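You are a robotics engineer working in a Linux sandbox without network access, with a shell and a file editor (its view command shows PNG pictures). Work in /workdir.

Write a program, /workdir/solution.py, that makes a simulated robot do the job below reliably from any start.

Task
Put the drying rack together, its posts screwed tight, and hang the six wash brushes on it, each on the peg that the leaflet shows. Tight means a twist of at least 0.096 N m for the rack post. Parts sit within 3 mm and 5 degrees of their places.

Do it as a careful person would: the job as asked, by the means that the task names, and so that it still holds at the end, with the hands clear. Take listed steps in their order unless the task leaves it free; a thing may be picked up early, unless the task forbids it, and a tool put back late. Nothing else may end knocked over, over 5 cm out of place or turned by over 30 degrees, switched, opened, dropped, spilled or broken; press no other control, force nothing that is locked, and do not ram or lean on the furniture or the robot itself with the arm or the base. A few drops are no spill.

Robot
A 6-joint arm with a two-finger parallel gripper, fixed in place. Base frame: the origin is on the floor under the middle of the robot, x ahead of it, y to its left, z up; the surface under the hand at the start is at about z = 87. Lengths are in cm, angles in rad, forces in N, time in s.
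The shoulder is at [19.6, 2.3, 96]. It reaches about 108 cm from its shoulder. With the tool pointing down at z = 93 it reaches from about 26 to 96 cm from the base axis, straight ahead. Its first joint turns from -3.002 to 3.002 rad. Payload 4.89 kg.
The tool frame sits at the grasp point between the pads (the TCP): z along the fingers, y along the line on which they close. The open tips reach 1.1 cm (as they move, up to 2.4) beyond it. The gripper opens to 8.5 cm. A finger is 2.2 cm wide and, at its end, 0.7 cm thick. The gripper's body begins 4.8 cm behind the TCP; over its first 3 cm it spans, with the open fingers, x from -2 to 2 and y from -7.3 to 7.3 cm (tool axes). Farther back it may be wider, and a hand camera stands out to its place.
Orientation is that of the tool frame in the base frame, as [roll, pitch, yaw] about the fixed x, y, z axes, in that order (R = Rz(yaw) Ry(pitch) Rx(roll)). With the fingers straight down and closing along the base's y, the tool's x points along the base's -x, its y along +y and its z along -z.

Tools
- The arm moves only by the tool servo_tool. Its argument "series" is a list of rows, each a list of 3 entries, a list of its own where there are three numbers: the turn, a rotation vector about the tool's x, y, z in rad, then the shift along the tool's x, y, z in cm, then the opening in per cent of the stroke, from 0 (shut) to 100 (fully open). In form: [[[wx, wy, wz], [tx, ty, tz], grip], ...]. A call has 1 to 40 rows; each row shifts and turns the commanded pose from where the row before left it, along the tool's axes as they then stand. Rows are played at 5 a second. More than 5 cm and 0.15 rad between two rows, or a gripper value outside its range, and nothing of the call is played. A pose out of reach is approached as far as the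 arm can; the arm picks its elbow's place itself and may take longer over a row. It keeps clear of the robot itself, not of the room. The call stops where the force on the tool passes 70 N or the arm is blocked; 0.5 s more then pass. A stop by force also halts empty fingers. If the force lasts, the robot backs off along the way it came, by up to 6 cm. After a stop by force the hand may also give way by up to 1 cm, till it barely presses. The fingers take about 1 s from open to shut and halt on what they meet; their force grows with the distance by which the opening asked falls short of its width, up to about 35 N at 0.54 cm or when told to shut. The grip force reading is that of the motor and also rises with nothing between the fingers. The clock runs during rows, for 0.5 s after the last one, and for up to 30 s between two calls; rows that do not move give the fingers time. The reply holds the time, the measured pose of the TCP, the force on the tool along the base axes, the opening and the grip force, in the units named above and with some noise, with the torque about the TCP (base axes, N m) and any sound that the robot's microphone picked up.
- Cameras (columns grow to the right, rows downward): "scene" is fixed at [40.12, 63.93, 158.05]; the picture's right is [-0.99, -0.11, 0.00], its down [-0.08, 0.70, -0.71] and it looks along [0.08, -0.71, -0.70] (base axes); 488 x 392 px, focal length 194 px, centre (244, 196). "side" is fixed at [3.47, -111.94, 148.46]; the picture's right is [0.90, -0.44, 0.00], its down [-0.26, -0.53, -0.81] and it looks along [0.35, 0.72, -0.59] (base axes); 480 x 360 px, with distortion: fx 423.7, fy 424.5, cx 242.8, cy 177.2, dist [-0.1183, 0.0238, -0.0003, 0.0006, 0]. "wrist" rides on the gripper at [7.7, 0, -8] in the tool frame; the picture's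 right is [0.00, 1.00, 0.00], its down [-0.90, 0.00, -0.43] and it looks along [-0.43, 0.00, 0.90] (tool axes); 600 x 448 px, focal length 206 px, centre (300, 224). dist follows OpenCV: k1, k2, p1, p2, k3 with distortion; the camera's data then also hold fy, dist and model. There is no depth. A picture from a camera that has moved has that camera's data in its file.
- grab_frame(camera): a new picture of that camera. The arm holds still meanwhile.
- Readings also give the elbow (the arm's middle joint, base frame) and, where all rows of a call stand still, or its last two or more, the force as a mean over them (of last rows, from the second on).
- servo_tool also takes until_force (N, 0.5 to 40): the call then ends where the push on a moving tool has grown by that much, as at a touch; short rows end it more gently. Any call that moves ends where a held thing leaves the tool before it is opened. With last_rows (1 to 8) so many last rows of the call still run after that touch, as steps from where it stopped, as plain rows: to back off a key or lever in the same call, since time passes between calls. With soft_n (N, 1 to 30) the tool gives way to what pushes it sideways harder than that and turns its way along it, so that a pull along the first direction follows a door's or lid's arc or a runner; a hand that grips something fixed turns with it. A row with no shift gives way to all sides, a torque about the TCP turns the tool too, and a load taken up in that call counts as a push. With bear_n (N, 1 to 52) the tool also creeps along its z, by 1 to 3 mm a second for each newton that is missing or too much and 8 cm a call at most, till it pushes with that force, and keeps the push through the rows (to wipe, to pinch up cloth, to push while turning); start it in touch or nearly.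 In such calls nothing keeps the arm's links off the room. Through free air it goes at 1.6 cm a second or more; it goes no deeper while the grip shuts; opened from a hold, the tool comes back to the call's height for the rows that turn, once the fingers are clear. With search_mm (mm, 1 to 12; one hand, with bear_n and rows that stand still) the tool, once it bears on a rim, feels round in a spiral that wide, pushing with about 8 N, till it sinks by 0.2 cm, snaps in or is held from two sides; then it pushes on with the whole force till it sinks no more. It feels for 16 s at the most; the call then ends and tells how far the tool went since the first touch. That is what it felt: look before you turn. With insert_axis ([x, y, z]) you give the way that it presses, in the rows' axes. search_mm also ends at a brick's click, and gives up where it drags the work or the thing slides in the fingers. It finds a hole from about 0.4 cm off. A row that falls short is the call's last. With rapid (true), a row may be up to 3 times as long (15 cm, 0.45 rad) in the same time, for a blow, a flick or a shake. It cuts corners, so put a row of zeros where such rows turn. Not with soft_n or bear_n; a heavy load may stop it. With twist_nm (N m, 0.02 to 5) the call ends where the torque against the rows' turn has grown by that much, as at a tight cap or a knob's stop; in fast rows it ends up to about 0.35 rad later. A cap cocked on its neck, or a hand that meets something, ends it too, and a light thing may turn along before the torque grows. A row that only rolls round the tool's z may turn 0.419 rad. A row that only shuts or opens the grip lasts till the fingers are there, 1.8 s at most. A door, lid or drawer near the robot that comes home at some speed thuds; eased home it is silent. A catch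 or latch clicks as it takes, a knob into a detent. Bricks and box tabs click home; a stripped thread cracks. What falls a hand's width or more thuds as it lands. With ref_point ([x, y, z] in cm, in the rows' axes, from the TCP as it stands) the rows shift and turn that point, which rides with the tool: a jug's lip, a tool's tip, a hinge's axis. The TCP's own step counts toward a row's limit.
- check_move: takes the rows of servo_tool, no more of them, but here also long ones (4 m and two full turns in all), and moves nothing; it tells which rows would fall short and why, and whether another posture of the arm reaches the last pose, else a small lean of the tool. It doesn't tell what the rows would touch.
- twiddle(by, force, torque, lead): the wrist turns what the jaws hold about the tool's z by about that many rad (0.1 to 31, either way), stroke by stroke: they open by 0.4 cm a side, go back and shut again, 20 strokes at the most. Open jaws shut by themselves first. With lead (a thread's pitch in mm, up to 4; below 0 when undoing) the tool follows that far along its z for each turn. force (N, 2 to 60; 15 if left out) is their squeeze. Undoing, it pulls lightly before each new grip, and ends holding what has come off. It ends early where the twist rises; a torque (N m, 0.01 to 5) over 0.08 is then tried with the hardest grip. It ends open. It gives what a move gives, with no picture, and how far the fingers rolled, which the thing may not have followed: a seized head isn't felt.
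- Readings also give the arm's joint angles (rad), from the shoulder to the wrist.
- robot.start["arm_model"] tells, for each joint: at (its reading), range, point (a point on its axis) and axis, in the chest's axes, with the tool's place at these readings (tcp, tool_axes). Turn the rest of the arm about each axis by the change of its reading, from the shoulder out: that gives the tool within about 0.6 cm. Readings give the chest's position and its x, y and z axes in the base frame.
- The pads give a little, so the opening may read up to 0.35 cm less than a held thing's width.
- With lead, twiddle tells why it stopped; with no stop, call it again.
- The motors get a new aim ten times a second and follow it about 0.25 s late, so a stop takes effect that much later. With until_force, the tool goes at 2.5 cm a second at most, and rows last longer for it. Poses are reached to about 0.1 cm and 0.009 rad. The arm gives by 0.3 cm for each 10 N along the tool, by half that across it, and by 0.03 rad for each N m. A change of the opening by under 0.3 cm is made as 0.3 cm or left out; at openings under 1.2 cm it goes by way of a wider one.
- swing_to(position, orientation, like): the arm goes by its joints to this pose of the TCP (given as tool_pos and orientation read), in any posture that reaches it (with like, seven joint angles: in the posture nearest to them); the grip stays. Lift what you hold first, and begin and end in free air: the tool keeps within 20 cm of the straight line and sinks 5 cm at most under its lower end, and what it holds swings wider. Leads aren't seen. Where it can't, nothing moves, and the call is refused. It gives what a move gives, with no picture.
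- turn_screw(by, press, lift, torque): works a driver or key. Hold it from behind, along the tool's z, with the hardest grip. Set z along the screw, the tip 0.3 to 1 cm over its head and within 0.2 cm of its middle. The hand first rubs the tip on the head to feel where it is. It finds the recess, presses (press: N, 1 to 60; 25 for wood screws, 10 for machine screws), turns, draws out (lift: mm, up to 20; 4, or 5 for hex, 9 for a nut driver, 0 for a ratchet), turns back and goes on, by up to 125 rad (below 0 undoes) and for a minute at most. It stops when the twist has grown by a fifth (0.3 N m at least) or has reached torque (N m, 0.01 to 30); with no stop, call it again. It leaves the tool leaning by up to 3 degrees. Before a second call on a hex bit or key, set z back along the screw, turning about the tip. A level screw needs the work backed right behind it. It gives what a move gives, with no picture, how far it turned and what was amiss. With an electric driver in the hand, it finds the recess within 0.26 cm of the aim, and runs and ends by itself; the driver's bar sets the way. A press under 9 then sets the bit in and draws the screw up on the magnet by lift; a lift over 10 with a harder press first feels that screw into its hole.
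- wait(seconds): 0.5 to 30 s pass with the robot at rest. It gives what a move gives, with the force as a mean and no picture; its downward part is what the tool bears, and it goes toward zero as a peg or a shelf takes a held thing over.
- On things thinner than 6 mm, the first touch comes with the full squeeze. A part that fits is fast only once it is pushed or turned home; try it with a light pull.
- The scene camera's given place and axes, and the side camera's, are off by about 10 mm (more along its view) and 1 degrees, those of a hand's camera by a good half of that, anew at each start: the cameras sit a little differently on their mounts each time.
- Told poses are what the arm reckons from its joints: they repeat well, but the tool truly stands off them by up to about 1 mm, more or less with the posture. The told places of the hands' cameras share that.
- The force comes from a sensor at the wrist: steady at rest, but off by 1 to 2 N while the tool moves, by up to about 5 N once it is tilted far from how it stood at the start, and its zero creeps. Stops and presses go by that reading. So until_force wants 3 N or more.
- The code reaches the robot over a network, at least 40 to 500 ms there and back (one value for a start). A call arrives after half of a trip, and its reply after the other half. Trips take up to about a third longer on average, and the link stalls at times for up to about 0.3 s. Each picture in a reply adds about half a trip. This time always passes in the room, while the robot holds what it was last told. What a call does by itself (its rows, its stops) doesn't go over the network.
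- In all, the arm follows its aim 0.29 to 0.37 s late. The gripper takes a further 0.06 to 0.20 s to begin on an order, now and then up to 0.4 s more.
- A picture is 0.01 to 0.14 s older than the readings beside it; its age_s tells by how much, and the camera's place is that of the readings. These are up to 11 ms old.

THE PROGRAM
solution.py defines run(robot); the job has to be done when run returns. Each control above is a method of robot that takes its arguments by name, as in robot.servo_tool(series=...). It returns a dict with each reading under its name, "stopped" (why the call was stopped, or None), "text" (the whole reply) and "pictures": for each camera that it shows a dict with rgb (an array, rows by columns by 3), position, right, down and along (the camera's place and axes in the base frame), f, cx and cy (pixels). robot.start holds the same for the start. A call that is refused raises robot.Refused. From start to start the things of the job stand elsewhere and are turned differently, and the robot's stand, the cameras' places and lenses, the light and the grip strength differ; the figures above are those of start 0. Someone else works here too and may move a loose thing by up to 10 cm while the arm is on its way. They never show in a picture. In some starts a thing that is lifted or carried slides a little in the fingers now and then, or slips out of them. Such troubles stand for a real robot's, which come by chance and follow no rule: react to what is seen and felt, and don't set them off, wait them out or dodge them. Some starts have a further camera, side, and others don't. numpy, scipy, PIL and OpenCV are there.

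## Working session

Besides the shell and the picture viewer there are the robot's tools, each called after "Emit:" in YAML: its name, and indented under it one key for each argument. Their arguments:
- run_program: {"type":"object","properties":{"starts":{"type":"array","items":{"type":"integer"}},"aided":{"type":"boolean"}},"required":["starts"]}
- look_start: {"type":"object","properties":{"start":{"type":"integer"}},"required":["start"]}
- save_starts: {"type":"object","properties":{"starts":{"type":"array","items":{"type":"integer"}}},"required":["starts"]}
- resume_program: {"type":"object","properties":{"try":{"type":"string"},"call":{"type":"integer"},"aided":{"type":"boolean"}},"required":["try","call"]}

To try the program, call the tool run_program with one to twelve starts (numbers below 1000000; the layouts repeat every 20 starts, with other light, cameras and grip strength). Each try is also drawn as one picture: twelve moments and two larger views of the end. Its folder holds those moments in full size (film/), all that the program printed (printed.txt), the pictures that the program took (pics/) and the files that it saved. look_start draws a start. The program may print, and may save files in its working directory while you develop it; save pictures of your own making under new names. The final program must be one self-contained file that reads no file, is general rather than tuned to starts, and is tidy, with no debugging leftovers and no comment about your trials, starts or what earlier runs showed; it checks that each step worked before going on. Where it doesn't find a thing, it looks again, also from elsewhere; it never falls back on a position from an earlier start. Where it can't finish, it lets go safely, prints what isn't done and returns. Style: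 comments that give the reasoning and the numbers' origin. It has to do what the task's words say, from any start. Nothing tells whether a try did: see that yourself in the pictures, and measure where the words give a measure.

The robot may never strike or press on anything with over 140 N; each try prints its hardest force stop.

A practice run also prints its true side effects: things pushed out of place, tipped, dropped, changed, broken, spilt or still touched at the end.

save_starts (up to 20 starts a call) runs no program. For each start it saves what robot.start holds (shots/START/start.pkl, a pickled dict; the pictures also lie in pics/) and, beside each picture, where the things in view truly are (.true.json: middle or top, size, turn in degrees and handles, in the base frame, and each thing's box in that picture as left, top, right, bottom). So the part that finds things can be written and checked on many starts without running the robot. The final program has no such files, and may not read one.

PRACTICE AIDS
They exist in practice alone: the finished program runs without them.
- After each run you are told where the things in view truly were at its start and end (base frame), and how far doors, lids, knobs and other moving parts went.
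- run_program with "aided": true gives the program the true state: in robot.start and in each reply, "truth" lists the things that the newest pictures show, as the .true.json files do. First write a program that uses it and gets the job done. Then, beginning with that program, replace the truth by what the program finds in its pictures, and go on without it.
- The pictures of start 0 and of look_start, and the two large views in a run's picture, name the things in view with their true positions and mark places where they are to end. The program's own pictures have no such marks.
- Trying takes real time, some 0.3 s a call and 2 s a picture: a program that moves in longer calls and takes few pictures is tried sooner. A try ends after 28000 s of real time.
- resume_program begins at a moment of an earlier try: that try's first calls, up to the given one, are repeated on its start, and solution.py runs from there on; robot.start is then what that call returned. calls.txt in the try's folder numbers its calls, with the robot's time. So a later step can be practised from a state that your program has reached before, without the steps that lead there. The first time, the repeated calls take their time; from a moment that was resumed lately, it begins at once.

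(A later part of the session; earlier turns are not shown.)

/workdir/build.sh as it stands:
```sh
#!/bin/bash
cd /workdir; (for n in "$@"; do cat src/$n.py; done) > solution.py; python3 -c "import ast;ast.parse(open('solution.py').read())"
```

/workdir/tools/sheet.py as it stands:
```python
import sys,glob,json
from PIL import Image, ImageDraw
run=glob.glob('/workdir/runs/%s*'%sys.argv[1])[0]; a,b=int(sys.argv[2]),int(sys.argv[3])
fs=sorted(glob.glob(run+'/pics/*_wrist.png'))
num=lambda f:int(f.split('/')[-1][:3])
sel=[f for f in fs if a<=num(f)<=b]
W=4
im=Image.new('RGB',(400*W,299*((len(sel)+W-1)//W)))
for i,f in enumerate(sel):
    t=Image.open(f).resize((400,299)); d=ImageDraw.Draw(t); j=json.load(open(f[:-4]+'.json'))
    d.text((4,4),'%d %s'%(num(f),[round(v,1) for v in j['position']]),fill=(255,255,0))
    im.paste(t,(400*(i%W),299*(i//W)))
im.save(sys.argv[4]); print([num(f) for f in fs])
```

Emit:
run_program:
  starts: [499,505,511,516,519,525,531,536,539,545,551,556]

```text
start 499: the program ran to its end; ended at 733 s after 284 calls; force stops 0; side effects: none; picture: runs/086_start499/film.png
truly, at the start (base frame, cm): drying rack base middle [50.1, -58.6, 88.6], turned 91.0 degrees; drip dish middle [37.6, -54.5, 87.8], turned -62.0 degrees; drip dish middle [36.0, -68.5, 87.8], turned -63.0 degrees; peg rail middle [26.5, -64.5, 87.8], turned -92.0 degrees; red wash brush middle [33.2, -36.8, 88.5], turned -84.0 degrees; yellow wash brush middle [32.1, -24.5, 88.5], turned -84.0 degrees; green wash brush middle [34.5, -44.9, 88.5], turned -84.0 degrees; blue wash brush middle [32.9, -28.5, 88.5], turned -84.0 degrees; white wash brush middle [34.5, -40.7, 88.5], turned -84.0 degrees; black wash brush middle [33.8, -32.6,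 88.5], turned -84.0 degrees; rack post middle [48.3, -29.8, 97.6], turned -99.0 degrees; rack post middle [47.3, -36.1, 97.6], turned -99.0 degrees; lid middle [62.0, -29.0, 103.7], turned 180.0 degrees; glass storage jar middle [62.0, -29.0, 95.2], turned 180.0 degrees; post holder middle [47.8, -32.9, 88.1], turned -99.0 degrees; brush rest middle [34.2, -34.6, 87.6], turned -84.0 degrees
truly, at the end (base frame, cm): drying rack base middle [49.6, -58.6, 88.6], turned -90.0 degrees; drip dish middle [47.9, -52.9, 89.1], turned -90.0 degrees; drip dish middle [47.9, -64.5, 89.1], turned -90.0 degrees; peg rail middle [50.5, -58.6, 106.6], turned -90.0 degrees; red wash brush middle [49.0, -49.2, 99.6], turned -90.0 degrees; yellow wash brush middle [49.0, -52.9, 99.8], turned -89.0 degrees; green wash brush middle [49.1, -56.7, 100.0], turned -90.0 degrees; blue wash brush middle [49.1, -60.6, 100.2], turned -90.0 degrees; white wash brush middle [49.3, -64.3, 100.4], turned -90.0 degrees; black wash brush middle [49.2, -68.0, 100.6], turned -89.0 degrees; rack post middle [52.0, -51.0, 98.4], turned 91.0 degrees; rack post middle [52.1, -66.2, 98.4], turned 89.0 degrees; drying rack leaflet middle [67.2, -61.5, 100.3], turned -90.0 degrees; lid middle [62.0, -29.0, 103.7], turned 180.0 degrees; brush rest middle [34.2, -34.6, 87.6], turned -84.0 degrees; post holder middle [47.8, -32.9, 88.1], turned -99.0 degrees
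truly, parts that move: art cupboard drawer slides from 0 (shut) to 445 (open) mm: 0 at the start, 0 to 0 on the way, 0 at the end
The rack is built, and the brushes hang on it.

start 505: the program ran to its end; ended at 875 s after 307 calls; force stops 0; side effects: none; picture: runs/086_start505/film.png
truly, at the start (base frame, cm): drying rack base middle [43.4, -64.3, 88.6], turned 80.0 degrees; drip dish middle [31.3, -56.3, 87.8], turned -100.0 degrees; drip dish middle [31.0, -71.4, 87.8], turned -89.0 degrees; peg rail middle [22.2, -60.9, 87.8], turned 100.0 degrees; red wash brush middle [27.7, -36.9, 88.5], turned -81.0 degrees; yellow wash brush middle [26.1, -24.7, 88.5], turned -81.0 degrees; green wash brush middle [29.4, -45.0, 88.5], turned -81.0 degrees; blue wash brush middle [27.1, -28.7, 88.5], turned -81.0 degrees; white wash brush middle [29.1, -40.9, 88.5], turned -81.0 degrees; black wash brush middle [28.1, -32.7, 88.5], turned -81.0 degrees; rack post middle [42.8, -28.8, 97.6], turned -96.0 degrees; rack post middle [42.2, -35.2, 97.6], turned -96.0 degrees; lid middle [57.0, -29.0, 103.7], turned 180.0 degrees; post holder middle [42.5, -32.0, 88.1], turned -96.0 degrees; brush rest middle [28.6, -34.7, 87.6], turned -81.0 degrees; glass storage jar middle [57.0, -29.0, 95.2], turned 180.0 degrees
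truly, at the end (base frame, cm): drying rack base middle [42.8, -64.1, 88.6], turned -100.0 degrees; drip dish middle [42.1, -58.1, 89.1], turned -100.0 degrees; drip dish middle [40.2, -69.5, 89.1], turned -100.0 degrees; peg rail middle [43.7, -64.3, 106.6], turned -99.0 degrees; red wash brush middle [44.1, -54.7, 99.6], turned -99.0 degrees; yellow wash brush middle [43.4, -58.4, 99.8], turned -99.0 degrees; green wash brush middle [43.0, -62.2, 100.0], turned -100.0 degrees; blue wash brush middle [42.1, -65.9, 100.2], turned -99.0 degrees; white wash brush middle [41.8, -69.7, 100.4], turned -99.0 degrees; black wash brush middle [40.8, -73.4, 100.6], turned -99.0 degrees; rack post middle [46.5, -57.0, 98.4], turned 82.0 degrees; rack post middle [44.0, -72.0, 98.4], turned 81.0 degrees; drying rack leaflet middle [62.2, -61.5, 100.3], turned -90.0 degrees; dropper middle [35.0, -83.0, 87.7], turned -160.0 degrees; brush rest middle [28.6, -34.7, 87.6], turned -81.0 degrees; lid middle [57.0, -29.0, 103.7], turned 180.0 degrees
truly, parts that move: art cupboard drawer slides from 0 (shut) to 445 (open) mm: 0 at the start, 0 to 0 on the way, 0 at the end
left dish: the dish is not where it was
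The rack is built, and the brushes hang on it.

start 511: the program ran to its end; ended at 871 s after 328 calls; force stops 0; side effects: none; picture: runs/086_start511/film.png
truly, at the start (base frame, cm): drying rack base middle [78.8, -24.4, 88.6], turned 97.0 degrees; drip dish middle [67.7, -20.5, 87.8], turned -87.0 degrees; drip dish middle [67.6, -36.3, 87.8], turned -90.0 degrees; peg rail middle [57.9, -25.9, 87.8], turned -100.0 degrees; red wash brush middle [60.5, 0.9, 88.5], turned -84.0 degrees; yellow wash brush middle [59.5, 13.2, 88.5], turned -84.0 degrees; green wash brush middle [61.7, -7.2, 88.5], turned -84.0 degrees; blue wash brush middle [60.3, 9.1, 88.5], turned -84.0 degrees; white wash brush middle [61.7, -3.1, 88.5], turned -84.0 degrees; black wash brush middle [61.1, 5.1, 88.5], turned -84.0 degrees; rack post middle [76.3, 3.3, 97.6], turned -94.0 degrees; rack post middle [75.9, -3.1, 97.6], turned -94.0 degrees
truly, at the end (base frame, cm): drying rack base middle [78.4, -24.4, 88.6], turned -83.0 degrees; drip dish middle [76.0, -18.9, 89.1], turned -83.0 degrees; drip dish middle [77.4, -30.4, 89.1], turned -83.0 degrees; peg rail middle [79.3, -24.3, 106.6], turned -83.0 degrees; red wash brush middle [76.8, -15.0, 99.6], turned -83.0 degrees; yellow wash brush middle [77.3, -18.8, 99.8], turned -84.0 degrees; green wash brush middle [77.7, -22.6, 100.0], turned -83.0 degrees; blue wash brush middle [78.1, -26.4, 100.2], turned -83.0 degrees; white wash brush middle [78.8, -30.0, 100.5], turned -83.0 degrees; black wash brush middle [79.1, -33.8, 100.6], turned -83.0 degrees; rack post middle [79.9, -16.6, 98.4], turned 96.0 degrees; rack post middle [81.7, -31.7, 98.4], turned 97.0 degrees; drying rack leaflet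 middle [97.3, -26.5, 100.3], turned -90.0 degrees; post holder middle [76.1, 0.1, 88.1], turned -94.0 degrees; lid middle [92.0, 6.0, 103.7], turned -180.0 degrees; dropper middle [70.0, -48.0, 87.7], turned -160.0 degrees
truly, parts that move: art cupboard drawer slides from 0 (shut) to 445 (open) mm: 0 at the start, 0 to 0 on the way, 0 at the end
turn the base: it tipped in the fingers
right dish: the fingers met something 0.6 cm before the dish
The rack is built, and the brushes hang on it.

start 516: the program ran to its end; ended at 847 s after 322 calls; force stops 0; side effects: none; picture: runs/086_start516/film.png
truly, at the start (base frame, cm): drying rack base middle [58.7, -69.8, 88.6], turned 98.0 degrees; drip dish middle [47.4, -56.9, 87.8], turned -102.0 degrees; drip dish middle [47.6, -73.2, 87.8], turned -80.0 degrees; peg rail middle [37.7, -69.2, 87.8], turned -81.0 degrees; red wash brush middle [41.1, -38.8, 88.5], turned -94.0 degrees; yellow wash brush middle [42.1, -26.5, 88.5], turned -94.0 degrees; green wash brush middle [41.0, -47.0, 88.5], turned -94.0 degrees; blue wash brush middle [42.2, -30.7, 88.5], turned -94.0 degrees; white wash brush middle [41.6, -42.9, 88.5], turned -94.0 degrees; black wash brush middle [42.4, -34.8, 88.5], turned -94.0 degrees; rack post middle [56.2, -41.7, 97.6], turned -95.0 degrees; rack post middle [55.6, -48.1, 97.6], turned -95.0 degrees; lid middle [72.0, -34.0, 103.7], turned -180.0 degrees; glass storage jar middle [72.0, -34.0, 95.2], turned -180.0 degrees; brush rest middle [42.4, -36.8, 87.6], turned -94.0 degrees; post holder middle [55.9, -44.9, 88.1], turned -95.0 degrees
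truly, at the end (base frame, cm): drying rack base middle [47.6, -63.4, 88.6], turned -82.0 degrees; drip dish middle [45.1, -57.9, 89.1], turned -82.0 degrees; drip dish middle [46.7, -69.3, 89.1], turned -82.0 degrees; peg rail middle [48.5, -63.2, 106.6], turned -82.0 degrees; red wash brush middle [45.7, -54.0, 99.6], turned -81.0 degrees; yellow wash brush middle [46.2, -57.8, 99.8], turned -82.0 degrees; green wash brush middle [46.7, -61.5, 100.0], turned -81.0 degrees; blue wash brush middle [47.4, -65.3, 100.2], turned -82.0 degrees; white wash brush middle [48.1, -69.0, 100.4], turned -82.0 degrees; black wash brush middle [48.5, -72.9, 100.6], turned -82.0 degrees; rack post middle [49.0, -55.5, 98.4], turned 100.0 degrees; rack post middle [51.2, -70.5, 98.4], turned 98.0 degrees; post holder middle [55.9, -44.9, 88.1], turned -95.0 degrees; brush rest middle [42.4, -36.8, 87.6], turned -94.0 degrees; dropper middle [50.0, -88.0, 87.7], turned -160.0 degrees; drying rack leaflet middle [77.0, -66.9, 100.3], turned -90.0 degrees
truly, parts that move: art cupboard drawer slides from 0 (shut) to 445 (open) mm: 0 at the start, 0 to 0 on the way, 0 at the end
The rack is built, and the brushes hang on it.

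start 519: the program ran to its end; ended at 1322 s after 601 calls; force stops 0; side effects: none; picture: runs/086_start519/film.png
truly, at the start (base frame, cm): drying rack base middle [50.1, -58.6, 88.6], turned 91.0 degrees; drip dish middle [37.6, -54.5, 87.8], turned -62.0 degrees; drip dish middle [36.0, -68.5, 87.8], turned -63.0 degrees; peg rail middle [26.5, -64.5, 87.8], turned -92.0 degrees; red wash brush middle [33.2, -36.8, 88.5], turned -84.0 degrees; yellow wash brush middle [32.1, -24.5, 88.5], turned -84.0 degrees; green wash brush middle [34.5, -44.9, 88.5], turned -84.0 degrees; blue wash brush middle [32.9, -28.5, 88.5], turned -84.0 degrees; white wash brush middle [34.5, -40.7, 88.5], turned -84.0 degrees; black wash brush middle [33.8, -32.6, 88.5], turned -84.0 degrees; rack post middle [48.3, -29.8, 97.6], turned -99.0 degrees; rack post middle [47.3, -36.1, 97.6], turned -99.0 degrees; lid middle [62.0, -29.0, 103.7], turned 180.0 degrees; glass storage jar middle [62.0, -29.0, 95.2], turned 180.0 degrees; post holder middle [47.8, -32.9, 88.1], turned -99.0 degrees; brush rest middle [34.2, -34.6, 87.6], turned -84.0 degrees
truly, at the end (base frame, cm): drying rack base middle [42.5, -58.5, 89.5], turned 172.0 degrees; drip dish middle [32.4, -55.3, 87.9], turned -75.0 degrees; drip dish middle [33.4, -68.6, 87.8], turned -69.0 degrees; peg rail middle [26.5, -64.5, 87.8], turned -92.0 degrees; red wash brush middle [32.7, -36.6, 88.5], turned -86.0 degrees; yellow wash brush middle [32.1, -24.4, 88.5], turned -86.0 degrees; green wash brush middle [33.8, -44.8, 88.5], turned -86.0 degrees; blue wash brush middle [32.8, -28.4, 88.5], turned -86.0 degrees; white wash brush middle [33.8, -40.7, 88.5], turned -86.0 degrees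; black wash brush middle [33.4, -32.5, 88.5], turned -86.0 degrees; rack post middle [48.3, -29.8, 97.6], turned -99.0 degrees; rack post middle [47.3, -36.1, 97.6], turned -99.0 degrees; brush rest middle [33.8, -34.5, 87.6], turned -86.0 degrees; drying rack leaflet middle [67.2, -61.5, 100.3], turned -90.0 degrees; dropper middle [40.0, -83.0, 87.7], turned -160.0 degrees; post holder middle [47.8, -32.9, 88.1], turned -99.0 degrees
truly, parts that move: art cupboard drawer slides from 0 (shut) to 445 (open) mm: 0 at the start, 0 to 0 on the way, 0 at the end
turn the base: it tipped in the fingers
turn the base: it tipped in the fingers
turn the base: it tipped in the fingers
turn the base: it tipped in the fingers
turn the base: it tipped in the fingers
turn the base: it tipped in the fingers
turn the base: it tipped in the fingers
turn the base: it tipped in the fingers
turn the base: it tipped in the fingers
turn the base: it tipped in the fingers
turn the base: it tipped in the fingers
turn the base: it tipped in the fingers
turn the base: it tipped in the fingers
turn the base: it tipped in the fingers
turn the base: it tipped in the fingers
turn the base: it tipped in the fingers
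turn the base: it tipped in the fingers
turn the base: it tipped in the fingers
turn the base: it tipped in the fingers
turn the base: it tipped in the fingers
turn the base: the base is not where it was
turn the base: it tipped in the fingers
turn the base: it tipped in the fingers
turn the base: it tipped in the fingers
turn the base: it tipped in the fingers
turn the base: it tipped in the fingers
turn the base: it tipped in the fingers
turn the base: it tipped in the fingers
turn the base: it tipped in the fingers
turn the base: it tipped in the fingers
Not in place: dish, dish, post, post, rail, red brush, yellow brush, green brush, blue brush, white brush, black brush.

start 525: the program ran to its end; ended at 823 s after 298 calls; force stops 0; side effects: none; picture: runs/086_start525/film.png
truly, at the start (base frame, cm): drying rack base middle [43.4, -64.3, 88.6], turned 80.0 degrees; drip dish middle [31.4, -56.3, 87.8], turned -100.0 degrees; drip dish middle [31.0, -71.3, 87.8], turned -89.0 degrees; peg rail middle [22.2, -60.9, 87.8], turned 100.0 degrees; red wash brush middle [27.8, -36.9, 88.5], turned -81.0 degrees; yellow wash brush middle [26.1, -24.7, 88.5], turned -81.0 degrees; green wash brush middle [29.4, -45.0, 88.5], turned -81.0 degrees; blue wash brush middle [27.1, -28.7, 88.5], turned -81.0 degrees; white wash brush middle [29.2, -40.8, 88.5], turned -81.0 degrees; black wash brush middle [28.1, -32.7, 88.5], turned -81.0 degrees; rack post middle [42.8, -28.8, 97.6], turned -96.0 degrees; rack post middle [42.2, -35.2, 97.6], turned -96.0 degrees; lid middle [57.0, -29.0, 103.7], turned -180.0 degrees; glass storage jar middle [57.0, -29.0, 95.2], turned -180.0 degrees; post holder middle [42.5, -32.0, 88.1], turned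 -96.0 degrees; brush rest middle [28.6, -34.7, 87.6], turned -81.0 degrees
truly, at the end (base frame, cm): drying rack base middle [42.9, -64.2, 88.6], turned -100.0 degrees; drip dish middle [42.1, -58.2, 89.1], turned -100.0 degrees; drip dish middle [40.2, -69.6, 89.1], turned -99.0 degrees; peg rail middle [43.7, -64.4, 106.6], turned -100.0 degrees; red wash brush middle [44.1, -54.8, 99.6], turned -99.0 degrees; yellow wash brush middle [43.5, -58.6, 99.8], turned -100.0 degrees; green wash brush middle [43.0, -62.4, 100.0], turned -100.0 degrees; blue wash brush middle [42.2, -66.0, 100.2], turned -99.0 degrees; white wash brush middle [41.7, -69.7, 100.4], turned -100.0 degrees; black wash brush middle [40.8, -73.6, 100.6], turned -100.0 degrees; rack post middle [46.6, -57.1, 98.4], turned 82.0 degrees; rack post middle [44.1, -72.1, 98.4], turned 74.0 degrees; drying rack leaflet middle [62.3, -61.5, 100.3], turned -90.0 degrees; dropper middle [35.0, -83.0, 87.7], turned -160.0 degrees; brush rest middle [28.6, -34.7, 87.6], turned -81.0 degrees; lid middle [57.0, -29.0, 103.7], turned -180.0 degrees
truly, parts that move: art cupboard drawer slides from 0 (shut) to 445 (open) mm: 0 at the start, 0 to 0 on the way, 0 at the end
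right dish: the dish is not where it was
The rack is built, and the brushes hang on it.

start 531: the program ran to its end; ended at 779 s after 312 calls; force stops 0; side effects: none; picture: runs/086_start531/film.png
truly, at the start (base frame, cm): drying rack base middle [78.8, -24.4, 88.6], turned 97.0 degrees; drip dish middle [67.7, -20.5, 87.8], turned -87.0 degrees; drip dish middle [67.6, -36.3, 87.8], turned -90.0 degrees; peg rail middle [57.9, -25.9, 87.8], turned -100.0 degrees; red wash brush middle [60.5, 0.9, 88.5], turned -84.0 degrees; yellow wash brush middle [59.5, 13.2, 88.5], turned -84.0 degrees; green wash brush middle [61.7, -7.2, 88.5], turned -84.0 degrees; blue wash brush middle [60.3, 9.1, 88.5], turned -84.0 degrees; white wash brush middle [61.7, -3.1, 88.5], turned -84.0 degrees; black wash brush middle [61.1, 5.1, 88.5], turned -84.0 degrees; rack post middle [76.3, 3.3, 97.6], turned -94.0 degrees; rack post middle [75.9, -3.1, 97.6], turned -94.0 degrees; brush rest middle [61.5, 3.1, 87.6], turned -84.0 degrees; post holder middle [76.1, 0.1, 88.1], turned -94.0 degrees; lid middle [92.0, 6.0, 103.7], turned -180.0 degrees
truly, at the end (base frame, cm): drying rack base middle [76.8, -24.6, 88.6], turned -89.0 degrees; drip dish middle [75.1, -18.9, 89.1], turned 91.0 degrees; drip dish middle [75.3, -30.4, 89.1], turned -89.0 degrees; peg rail middle [77.8, -24.6, 106.6], turned -89.0 degrees; red wash brush middle [76.2, -15.1, 99.6], turned -88.0 degrees; yellow wash brush middle [76.4, -18.9, 99.8], turned -89.0 degrees; green wash brush middle [76.5, -22.7, 100.0], turned -89.0 degrees; blue wash brush middle [76.5, -26.5, 100.2], turned -89.0 degrees; white wash brush middle [76.9, -30.3, 100.4], turned -88.0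 degrees; black wash brush middle [76.9, -34.1, 100.6], turned -89.0 degrees; rack post middle [79.2, -16.9, 98.4], turned 92.0 degrees; rack post middle [79.5, -32.1, 98.4], turned 88.0 degrees; drying rack leaflet middle [97.3, -26.5, 100.3], turned -90.0 degrees; post holder middle [76.1, 0.1, 88.1], turned -94.0 degrees; brush rest middle [61.5, 3.1, 87.6], turned -84.0 degrees; lid middle [92.0, 6.0, 103.7], turned -180.0 degrees
truly, parts that move: art cupboard drawer slides from 0 (shut) to 445 (open) mm: 0 at the start, 0 to 0 on the way, 0 at the end
turn the base: it tipped in the fingers
The rack is built, and the brushes hang on it.

start 536: the program ran to its end; ended at 812 s after 299 calls; force stops 0; side effects: none; picture: runs/086_start536/film.png
truly, at the start (base frame, cm): drying rack base middle [58.7, -69.8, 88.6], turned 98.0 degrees; drip dish middle [47.4, -56.9, 87.8], turned -102.0 degrees; drip dish middle [47.6, -73.2, 87.8], turned -80.0 degrees; peg rail middle [37.7, -69.2, 87.8], turned -81.0 degrees; red wash brush middle [41.1, -38.8, 88.5], turned -94.0 degrees; yellow wash brush middle [42.1, -26.5, 88.5], turned -94.0 degrees; green wash brush middle [41.0, -47.0, 88.5], turned -94.0 degrees; blue wash brush middle [42.2, -30.7, 88.5], turned -94.0 degrees; white wash brush middle [41.6, -42.9, 88.5], turned -94.0 degrees; black wash brush middle [42.4, -34.8, 88.5], turned -94.0 degrees; rack post middle [56.2, -41.7, 97.6], turned -95.0 degrees; rack post middle [55.6, -48.1, 97.6], turned -95.0 degrees; brush rest middle [42.4, -36.8, 87.6], turned -94.0 degrees
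truly, at the end (base frame, cm): drying rack base middle [47.3, -62.4, 88.6], turned -83.0 degrees; drip dish middle [44.8, -57.0, 89.1], turned -83.0 degrees; drip dish middle [46.3, -68.4, 89.1], turned -83.0 degrees; peg rail middle [48.2, -62.3, 106.6], turned -83.0 degrees; red wash brush middle [45.6, -53.1, 99.6], turned -83.0 degrees; yellow wash brush middle [46.1, -56.8, 99.8], turned -83.0 degrees; green wash brush middle [46.7, -60.5, 100.0], turned -82.0 degrees; blue wash brush middle [47.2, -64.4, 100.2], turned -83.0 degrees; white wash brush middle [47.7, -68.1, 100.4], turned -83.0 degrees; black wash brush middle [48.1, -71.8, 100.6], turned -82.0 degrees; rack post middle [48.8, -54.6, 98.4], turned 99.0 degrees; rack post middle [50.7, -69.7, 98.4], turned 93.0 degrees; post holder middle [55.9, -44.9, 88.1], turned -95.0 degrees; brush rest middle [42.4, -36.8, 87.6], turned -94.0 degrees; dropper middle [50.0, -88.0, 87.7], turned -160.0 degrees; drying rack leaflet middle [77.0, -66.9, 100.3], turned -90.0 degrees
truly, parts that move: art cupboard drawer slides from 0 (shut) to 445 (open) mm: 0 at the start, 0 to 0 on the way, 0 at the end
The rack is built, and the brushes hang on it.

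start 539: the program ran to its end; ended at 863 s after 311 calls; force stops 0; side effects: none; picture: runs/086_start539/film.png
truly, at the start (base frame, cm): drying rack base middle [50.1, -58.6, 88.6], turned 91.0 degrees; drip dish middle [37.6, -54.5, 87.8], turned -62.0 degrees; drip dish middle [36.0, -68.5, 87.8], turned -63.0 degrees; peg rail middle [26.5, -64.5, 87.8], turned -92.0 degrees; red wash brush middle [33.2, -36.8, 88.5], turned -84.0 degrees; yellow wash brush middle [32.1, -24.5, 88.5], turned -84.0 degrees; green wash brush middle [34.5, -44.9, 88.5], turned -84.0 degrees; blue wash brush middle [32.9, -28.5, 88.5], turned -84.0 degrees; white wash brush middle [34.5, -40.7, 88.5], turned -84.0 degrees; black wash brush middle [33.8, -32.6, 88.5], turned -84.0 degrees; rack post middle [48.3, -29.8, 97.6], turned -99.0 degrees; rack post middle [47.3, -36.1, 97.6], turned -99.0 degrees; lid middle [62.0, -29.0, 103.7], turned 180.0 degrees; glass storage jar middle [62.0, -29.0, 95.2], turned 180.0 degrees; post holder middle [47.8, -32.9, 88.1], turned -99.0 degrees; brush rest middle [34.2, -34.6, 87.6], turned -84.0 degrees
truly, at the end (base frame, cm): drying rack base middle [49.5, -58.6, 88.6], turned -89.0 degrees; drip dish middle [47.7, -52.9, 89.1], turned -89.0 degrees; drip dish middle [47.9, -64.5, 89.1], turned -89.0 degrees; peg rail middle [50.4, -58.6, 106.6], turned -89.0 degrees; red wash brush middle [49.0, -49.1, 99.6], turned -89.0 degrees; yellow wash brush middle [49.0, -52.9, 99.8], turned -89.0 degrees; green wash brush middle [49.1, -56.8, 100.0], turned -89.0 degrees; blue wash brush middle [49.1, -60.5, 100.2], turned -89.0 degrees; white wash brush middle [49.4, -64.4, 100.4], turned -87.0 degrees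; black wash brush middle [49.1, -68.1, 100.6], turned -89.0 degrees; rack post middle [51.8, -50.9, 98.4], turned 88.0 degrees; rack post middle [52.1, -66.1, 98.4], turned 91.0 degrees; drying rack leaflet middle [67.2, -61.5, 100.3], turned -90.0 degrees; lid middle [62.0, -29.0, 103.7], turned 180.0 degrees; brush rest middle [34.2, -34.6, 87.6], turned -84.0 degrees; post holder middle [47.8, -32.9, 88.1], turned -99.0 degrees
truly, parts that move: art cupboard drawer slides from 0 (shut) to 445 (open) mm: 0 at the start, 0 to 0 on the way, 0 at the end
The rack is built, and the brushes hang on it.

start 545: the program ran to its end; ended at 808 s after 315 calls; force stops 0; side effects: none; picture: runs/086_start545/film.png
truly, at the start (base frame, cm): drying rack base middle [43.4, -64.3, 88.6], turned 80.0 degrees; drip dish middle [31.4, -56.3, 87.8], turned -100.0 degrees; drip dish middle [31.0, -71.3, 87.8], turned -89.0 degrees; peg rail middle [22.2, -60.9, 87.8], turned 100.0 degrees; red wash brush middle [27.8, -36.9, 88.5], turned -81.0 degrees; yellow wash brush middle [26.1, -24.7, 88.5], turned -81.0 degrees; green wash brush middle [29.4, -45.0, 88.5], turned -81.0 degrees; blue wash brush middle [27.1, -28.7, 88.5], turned -81.0 degrees; white wash brush middle [29.2, -40.8, 88.5], turned -81.0 degrees; black wash brush middle [28.1, -32.7, 88.5], turned -81.0 degrees; rack post middle [42.8, -28.8, 97.6], turned -96.0 degrees; rack post middle [42.2, -35.2, 97.6], turned -96.0 degrees; brush rest middle [28.6, -34.7, 87.6], turned -81.0 degrees; post holder middle [42.5, -32.0, 88.1], turned -96.0 degrees; lid middle [57.0, -29.0, 103.7], turned -180.0 degrees; glass storage jar middle [57.0, -29.0, 95.2], turned -180.0 degrees
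truly, at the end (base frame, cm): drying rack base middle [42.9, -64.2, 88.6], turned -100.0 degrees; drip dish middle [42.2, -58.2, 89.1], turned -100.0 degrees; drip dish middle [40.2, -69.6, 89.1], turned -100.0 degrees; peg rail middle [43.8, -64.3, 106.6], turned -100.0 degrees; red wash brush middle [44.1, -54.7, 99.6], turned -100.0 degrees; yellow wash brush middle [43.6, -58.6, 99.8], turned -100.0 degrees; green wash brush middle [43.0, -62.3, 100.0], turned -100.0 degrees; blue wash brush middle [42.2, -66.1, 100.2], turned -102.0 degrees; white wash brush middle [41.6, -69.7, 100.4], turned -100.0 degrees; black wash brush middle [40.8, -73.5, 100.6], turned -100.0 degrees; rack post middle [46.7, -57.1, 98.4], turned 79.0 degrees; rack post middle [44.0, -72.1, 98.4], turned 74.0 degrees; drying rack leaflet middle [62.3, -61.5, 100.3], turned -90.0 degrees; dropper middle [35.0, -83.0, 87.7], turned -160.0 degrees; brush rest middle [28.6, -34.7, 87.6], turned -81.0 degrees; lid middle [57.0, -29.0, 103.7], turned -180.0 degrees
truly, parts that move: art cupboard drawer slides from 0 (shut) to 445 (open) mm: 0 at the start, 0 to 0 on the way, 0 at the end
left post: the post stopped 1.2 cm over its seat
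blue brush: it slipped out of the fingers
The rack is built, and the brushes hang on it.

start 551: the program ran to its end; ended at 784 s after 307 calls; force stops 0; side effects: none; picture: runs/086_start551/film.png
truly, at the start (base frame, cm): drying rack base middle [78.8, -24.4, 88.6], turned 97.0 degrees; drip dish middle [67.7, -20.5, 87.8], turned -87.0 degrees; drip dish middle [67.6, -36.3, 87.8], turned -90.0 degrees; peg rail middle [57.9, -25.9, 87.8], turned -100.0 degrees; red wash brush middle [60.5, 0.9, 88.5], turned -84.0 degrees; yellow wash brush middle [59.5, 13.2, 88.5], turned -84.0 degrees; green wash brush middle [61.7, -7.2, 88.5], turned -84.0 degrees; blue wash brush middle [60.3, 9.1, 88.5], turned -84.0 degrees; white wash brush middle [61.7, -3.1, 88.5], turned -84.0 degrees; black wash brush middle [61.1, 5.1, 88.5], turned -84.0 degrees; rack post middle [76.3, 3.3, 97.6], turned -94.0 degrees; rack post middle [75.9, -3.1, 97.6], turned -94.0 degrees; dropper middle [70.0, -48.0, 87.7], turned -160.0 degrees
truly, at the end (base frame, cm): drying rack base middle [78.3, -24.5, 88.6], turned -84.0 degrees; drip dish middle [75.9, -18.9, 89.1], turned -84.0 degrees; drip dish middle [77.3, -30.4, 89.1], turned -84.0 degrees; peg rail middle [79.2, -24.4, 106.6], turned -84.0 degrees; red wash brush middle [76.9, -15.1, 99.6], turned -84.0 degrees; yellow wash brush middle [77.4, -18.8, 99.8], turned -83.0 degrees; green wash brush middle [77.7, -22.7, 100.0], turned -84.0 degrees; blue wash brush middle [78.1, -26.5, 100.2], turned -84.0 degrees; white wash brush middle [78.7, -30.2, 100.4], turned -84.0 degrees; black wash brush middle [78.9, -34.0, 100.6], turned -84.0 degrees; rack post middle [79.9, -16.7, 98.4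], turned 96.0 degrees; rack post middle [81.6, -31.8, 98.4], turned 101.0 degrees; drying rack leaflet middle [97.3, -26.5, 100.3], turned -90.0 degrees; post holder middle [76.1, 0.1, 88.1], turned -94.0 degrees; lid middle [92.0, 6.0, 103.7], turned -180.0 degrees; dropper middle [70.0, -48.0, 87.7], turned -160.0 degrees
truly, parts that move: art cupboard drawer slides from 0 (shut) to 445 (open) mm: 0 at the start, 0 to 0 on the way, 0 at the end
left dish: it slipped out of the fingers
The rack is built, and the brushes hang on it.

start 556: the program ran to its end; ended at 853 s after 319 calls; force stops 0; side effects: none; picture: runs/086_start556/film.png
truly, at the start (base frame, cm): drying rack base middle [58.7, -69.8, 88.6], turned 98.0 degrees; drip dish middle [47.3, -56.9, 87.8], turned -102.0 degrees; drip dish middle [47.6, -73.2, 87.8], turned -80.0 degrees; peg rail middle [37.6, -69.2, 87.8], turned -81.0 degrees; red wash brush middle [41.1, -38.8, 88.5], turned -94.0 degrees; yellow wash brush middle [42.1, -26.6, 88.5], turned -94.0 degrees; green wash brush middle [40.9, -47.0, 88.5], turned -94.0 degrees; blue wash brush middle [42.2, -30.7, 88.5], turned -94.0 degrees; white wash brush middle [41.6, -43.0, 88.5], turned -94.0 degrees; black wash brush middle [42.4, -34.8, 88.5], turned -94.0 degrees; rack post middle [56.1, -41.7, 97.6], turned -95.0 degrees; rack post middle [55.6, -48.1, 97.6], turned -95.0 degrees; lid middle [72.0, -34.0, 103.7], turned 180.0 degrees; glass storage jar middle [72.0, -34.0, 95.2], turned 180.0 degrees; brush rest middle [42.4, -36.8, 87.6], turned -94.0 degrees; post holder middle [55.9, -44.9, 88.1], turned -95.0 degrees
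truly, at the end (base frame, cm): drying rack base middle [47.5, -63.3, 88.6], turned -82.0 degrees; drip dish middle [45.0, -57.9, 89.1], turned -82.0 degrees; drip dish middle [46.5, -69.3, 89.1], turned -82.0 degrees; peg rail middle [48.4, -63.2, 106.6], turned -82.0 degrees; red wash brush middle [45.8, -53.9, 99.6], turned -81.0 degrees; yellow wash brush middle [46.5, -57.7, 99.8], turned -84.0 degrees; green wash brush middle [46.9, -61.5, 100.0], turned -83.0 degrees; blue wash brush middle [47.5, -65.2, 100.2], turned -82.0 degrees; white wash brush middle [47.9, -69.1, 100.4], turned -82.0 degrees; black wash brush middle [48.2, -72.7, 100.6], turned -82.0 degrees; rack post middle [48.9, -55.5, 98.4], turned 97.0 degrees; rack post middle [51.0, -70.5, 98.4], turned 94.0 degrees; post holder middle [55.9, -44.9, 88.1], turned -95.0 degrees; brush rest middle [42.4, -36.8, 87.6], turned -94.0 degrees; dropper middle [50.0, -88.0, 87.7], turned -160.0 degrees; drying rack leaflet middle [77.0, -66.9, 100.3], turned -90.0 degrees
truly, parts that move: art cupboard drawer slides from 0 (shut) to 445 (open) mm: 0 at the start, 0 to 0 on the way, 0 at the end
right dish: it slipped out of the fingers
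The rack is built, and the brushes hang on it.
```

```bash
cd /workdir; python3 tools/sheet.py 086_start519 40 135 my/x.png | cut -c1-400; python3 -c "
from PIL import Image; im=Image.open('/workdir/my/x.png'); print(im.size); im.resize((1280,im.size[1]*4//5)).save('/workdir/my/x.png')"
```

```text
[0, 2, 5, 7, 10, 13, 16, 18, 21, 23, 26, 34, 36, 39, 43, 49, 56, 58, 61, 63, 66, 72, 74, 76, 79, 85, 87, 90, 92, 95, 100, 102, 108, 111, 113, 115, 118, 123, 129, 131, 134, 136, 139, 144, 146, 152, 154, 156, 159, 161, 166, 169, 174, 176, 179, 181, 183, 189, 191, 193, 195, 201, 203, 205, 207, 210, 215, 220, 223, 225, 227, 229, 235, 240, 242, 244, 247, 249, 254, 256, 262, 264, 266, 268, 270, 273, 275
(1600, 2093)
```

View /workdir/my/x.png

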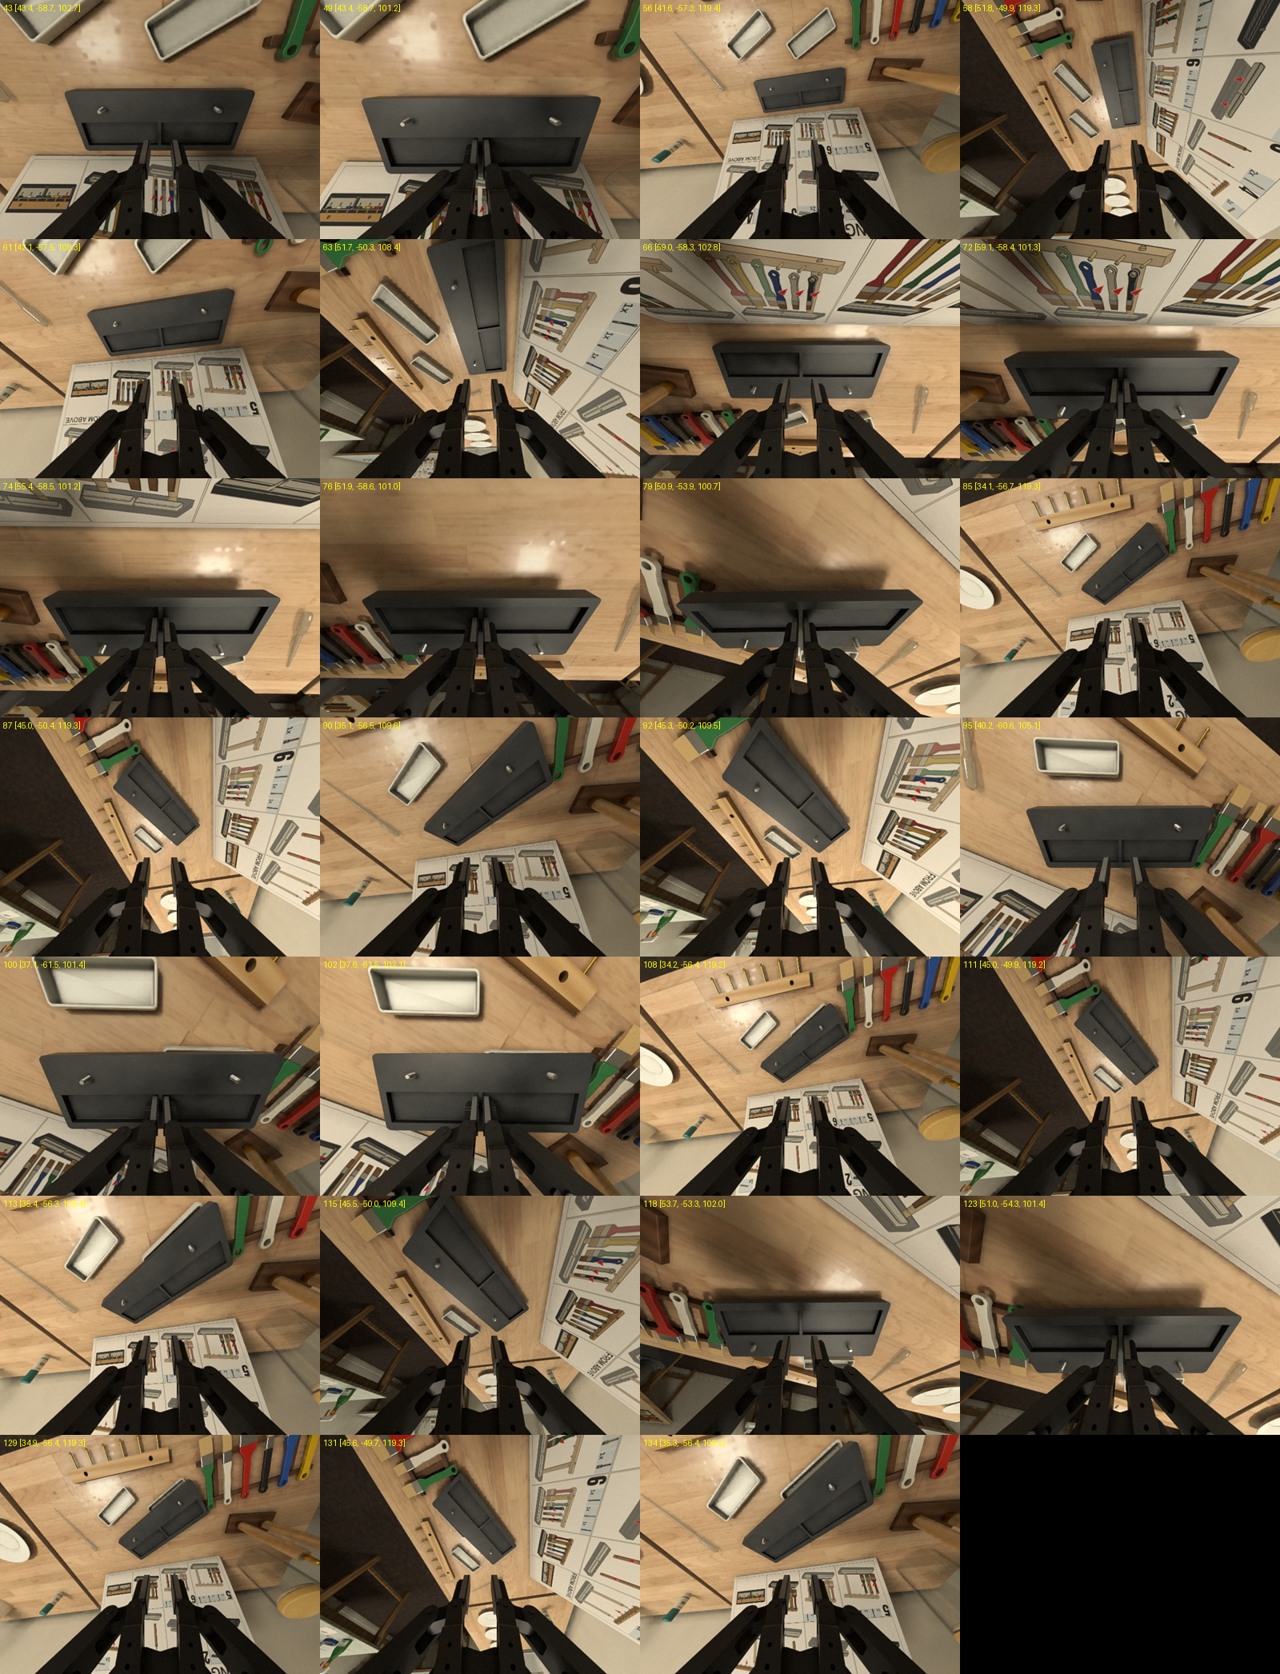

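```bash
cd /workdir && ls && wc -l src/*.py && md5sum solution.py my/final_086.py && cat dev.sh tools/tidy.sh
```

```text
build.sh
dev.sh
my
pics
runs
shots
solution.py
src
start0
tools
    95 src/a_geom.py
   180 src/b_arm.py
   126 src/c_search.py
   401 src/c_vision.py
   186 src/d_parts.py
   128 src/e_room.py
    35 src/exp_head.py
   421 src/f_bench.py
   655 src/g_job.py
    65 src/x_dev.py
    16 src/x_exp.py
    18 src/y1.py
    33 src/y10.py
    18 src/y11.py
     7 src/y12.py
     7 src/y13.py
    33 src/y14.py
    39 src/y15.py
    15 src/y16.py
    52 src/y17.py
    36 src/y18.py
    14 src/y19.py
    26 src/y2.py
     9 src/y20.py
    12 src/y21.py
    25 src/y3.py
    27 src/y4.py
    22 src/y5.py
    29 src/y6.py
    19 src/y7.py
    11 src/y8.py
     5 src/y9.py
     1 src/z_arg.py
    14 src/z_res.py
  2780 total
01a2262225e4b72be75ecad8be0e6d2c  solution.py
01a2262225e4b72be75ecad8be0e6d2c  my/final_086.py
#!/bin/bash
cd /workdir; ./build.sh a_geom b_arm c_vision c_search d_parts e_room f_bench g_job x_dev "$@"
#!/bin/bash
cd /workdir && ./build.sh a_geom b_arm c_vision c_search d_parts e_room f_bench g_job && awk 'length>120{print FILENAME": "FNR}' solution.py; python3 - <<'P'
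import ast,re,collections
s=open('/workdir/solution.py').read()
t=ast.parse(s)
words=collections.Counter(re.findall(r'[A-Za-z_]\w*',s))
names=set()
for n in ast.walk(t):
    if isinstance(n,(ast.FunctionDef,ast.ClassDef)): names.add(n.name)
    if isinstance(n,ast.Name) and isinstance(n.ctx,ast.Store): names.add(n.id)
    if isinstance(n,ast.Attribute) and isinstance(n.ctx,ast.Store): names.add(n.attr)
    if isinstance(n,ast.alias): names.add(n.asname or n.name)
print('once:',[n for n in names if words[n]<2],'odd:',[l for l in s.splitlines() if re.search(r'truth|open\(|pickle|TODO|debug|start \d|layout',l)],len(s.splitlines()))
P
md5sum solution.py
```

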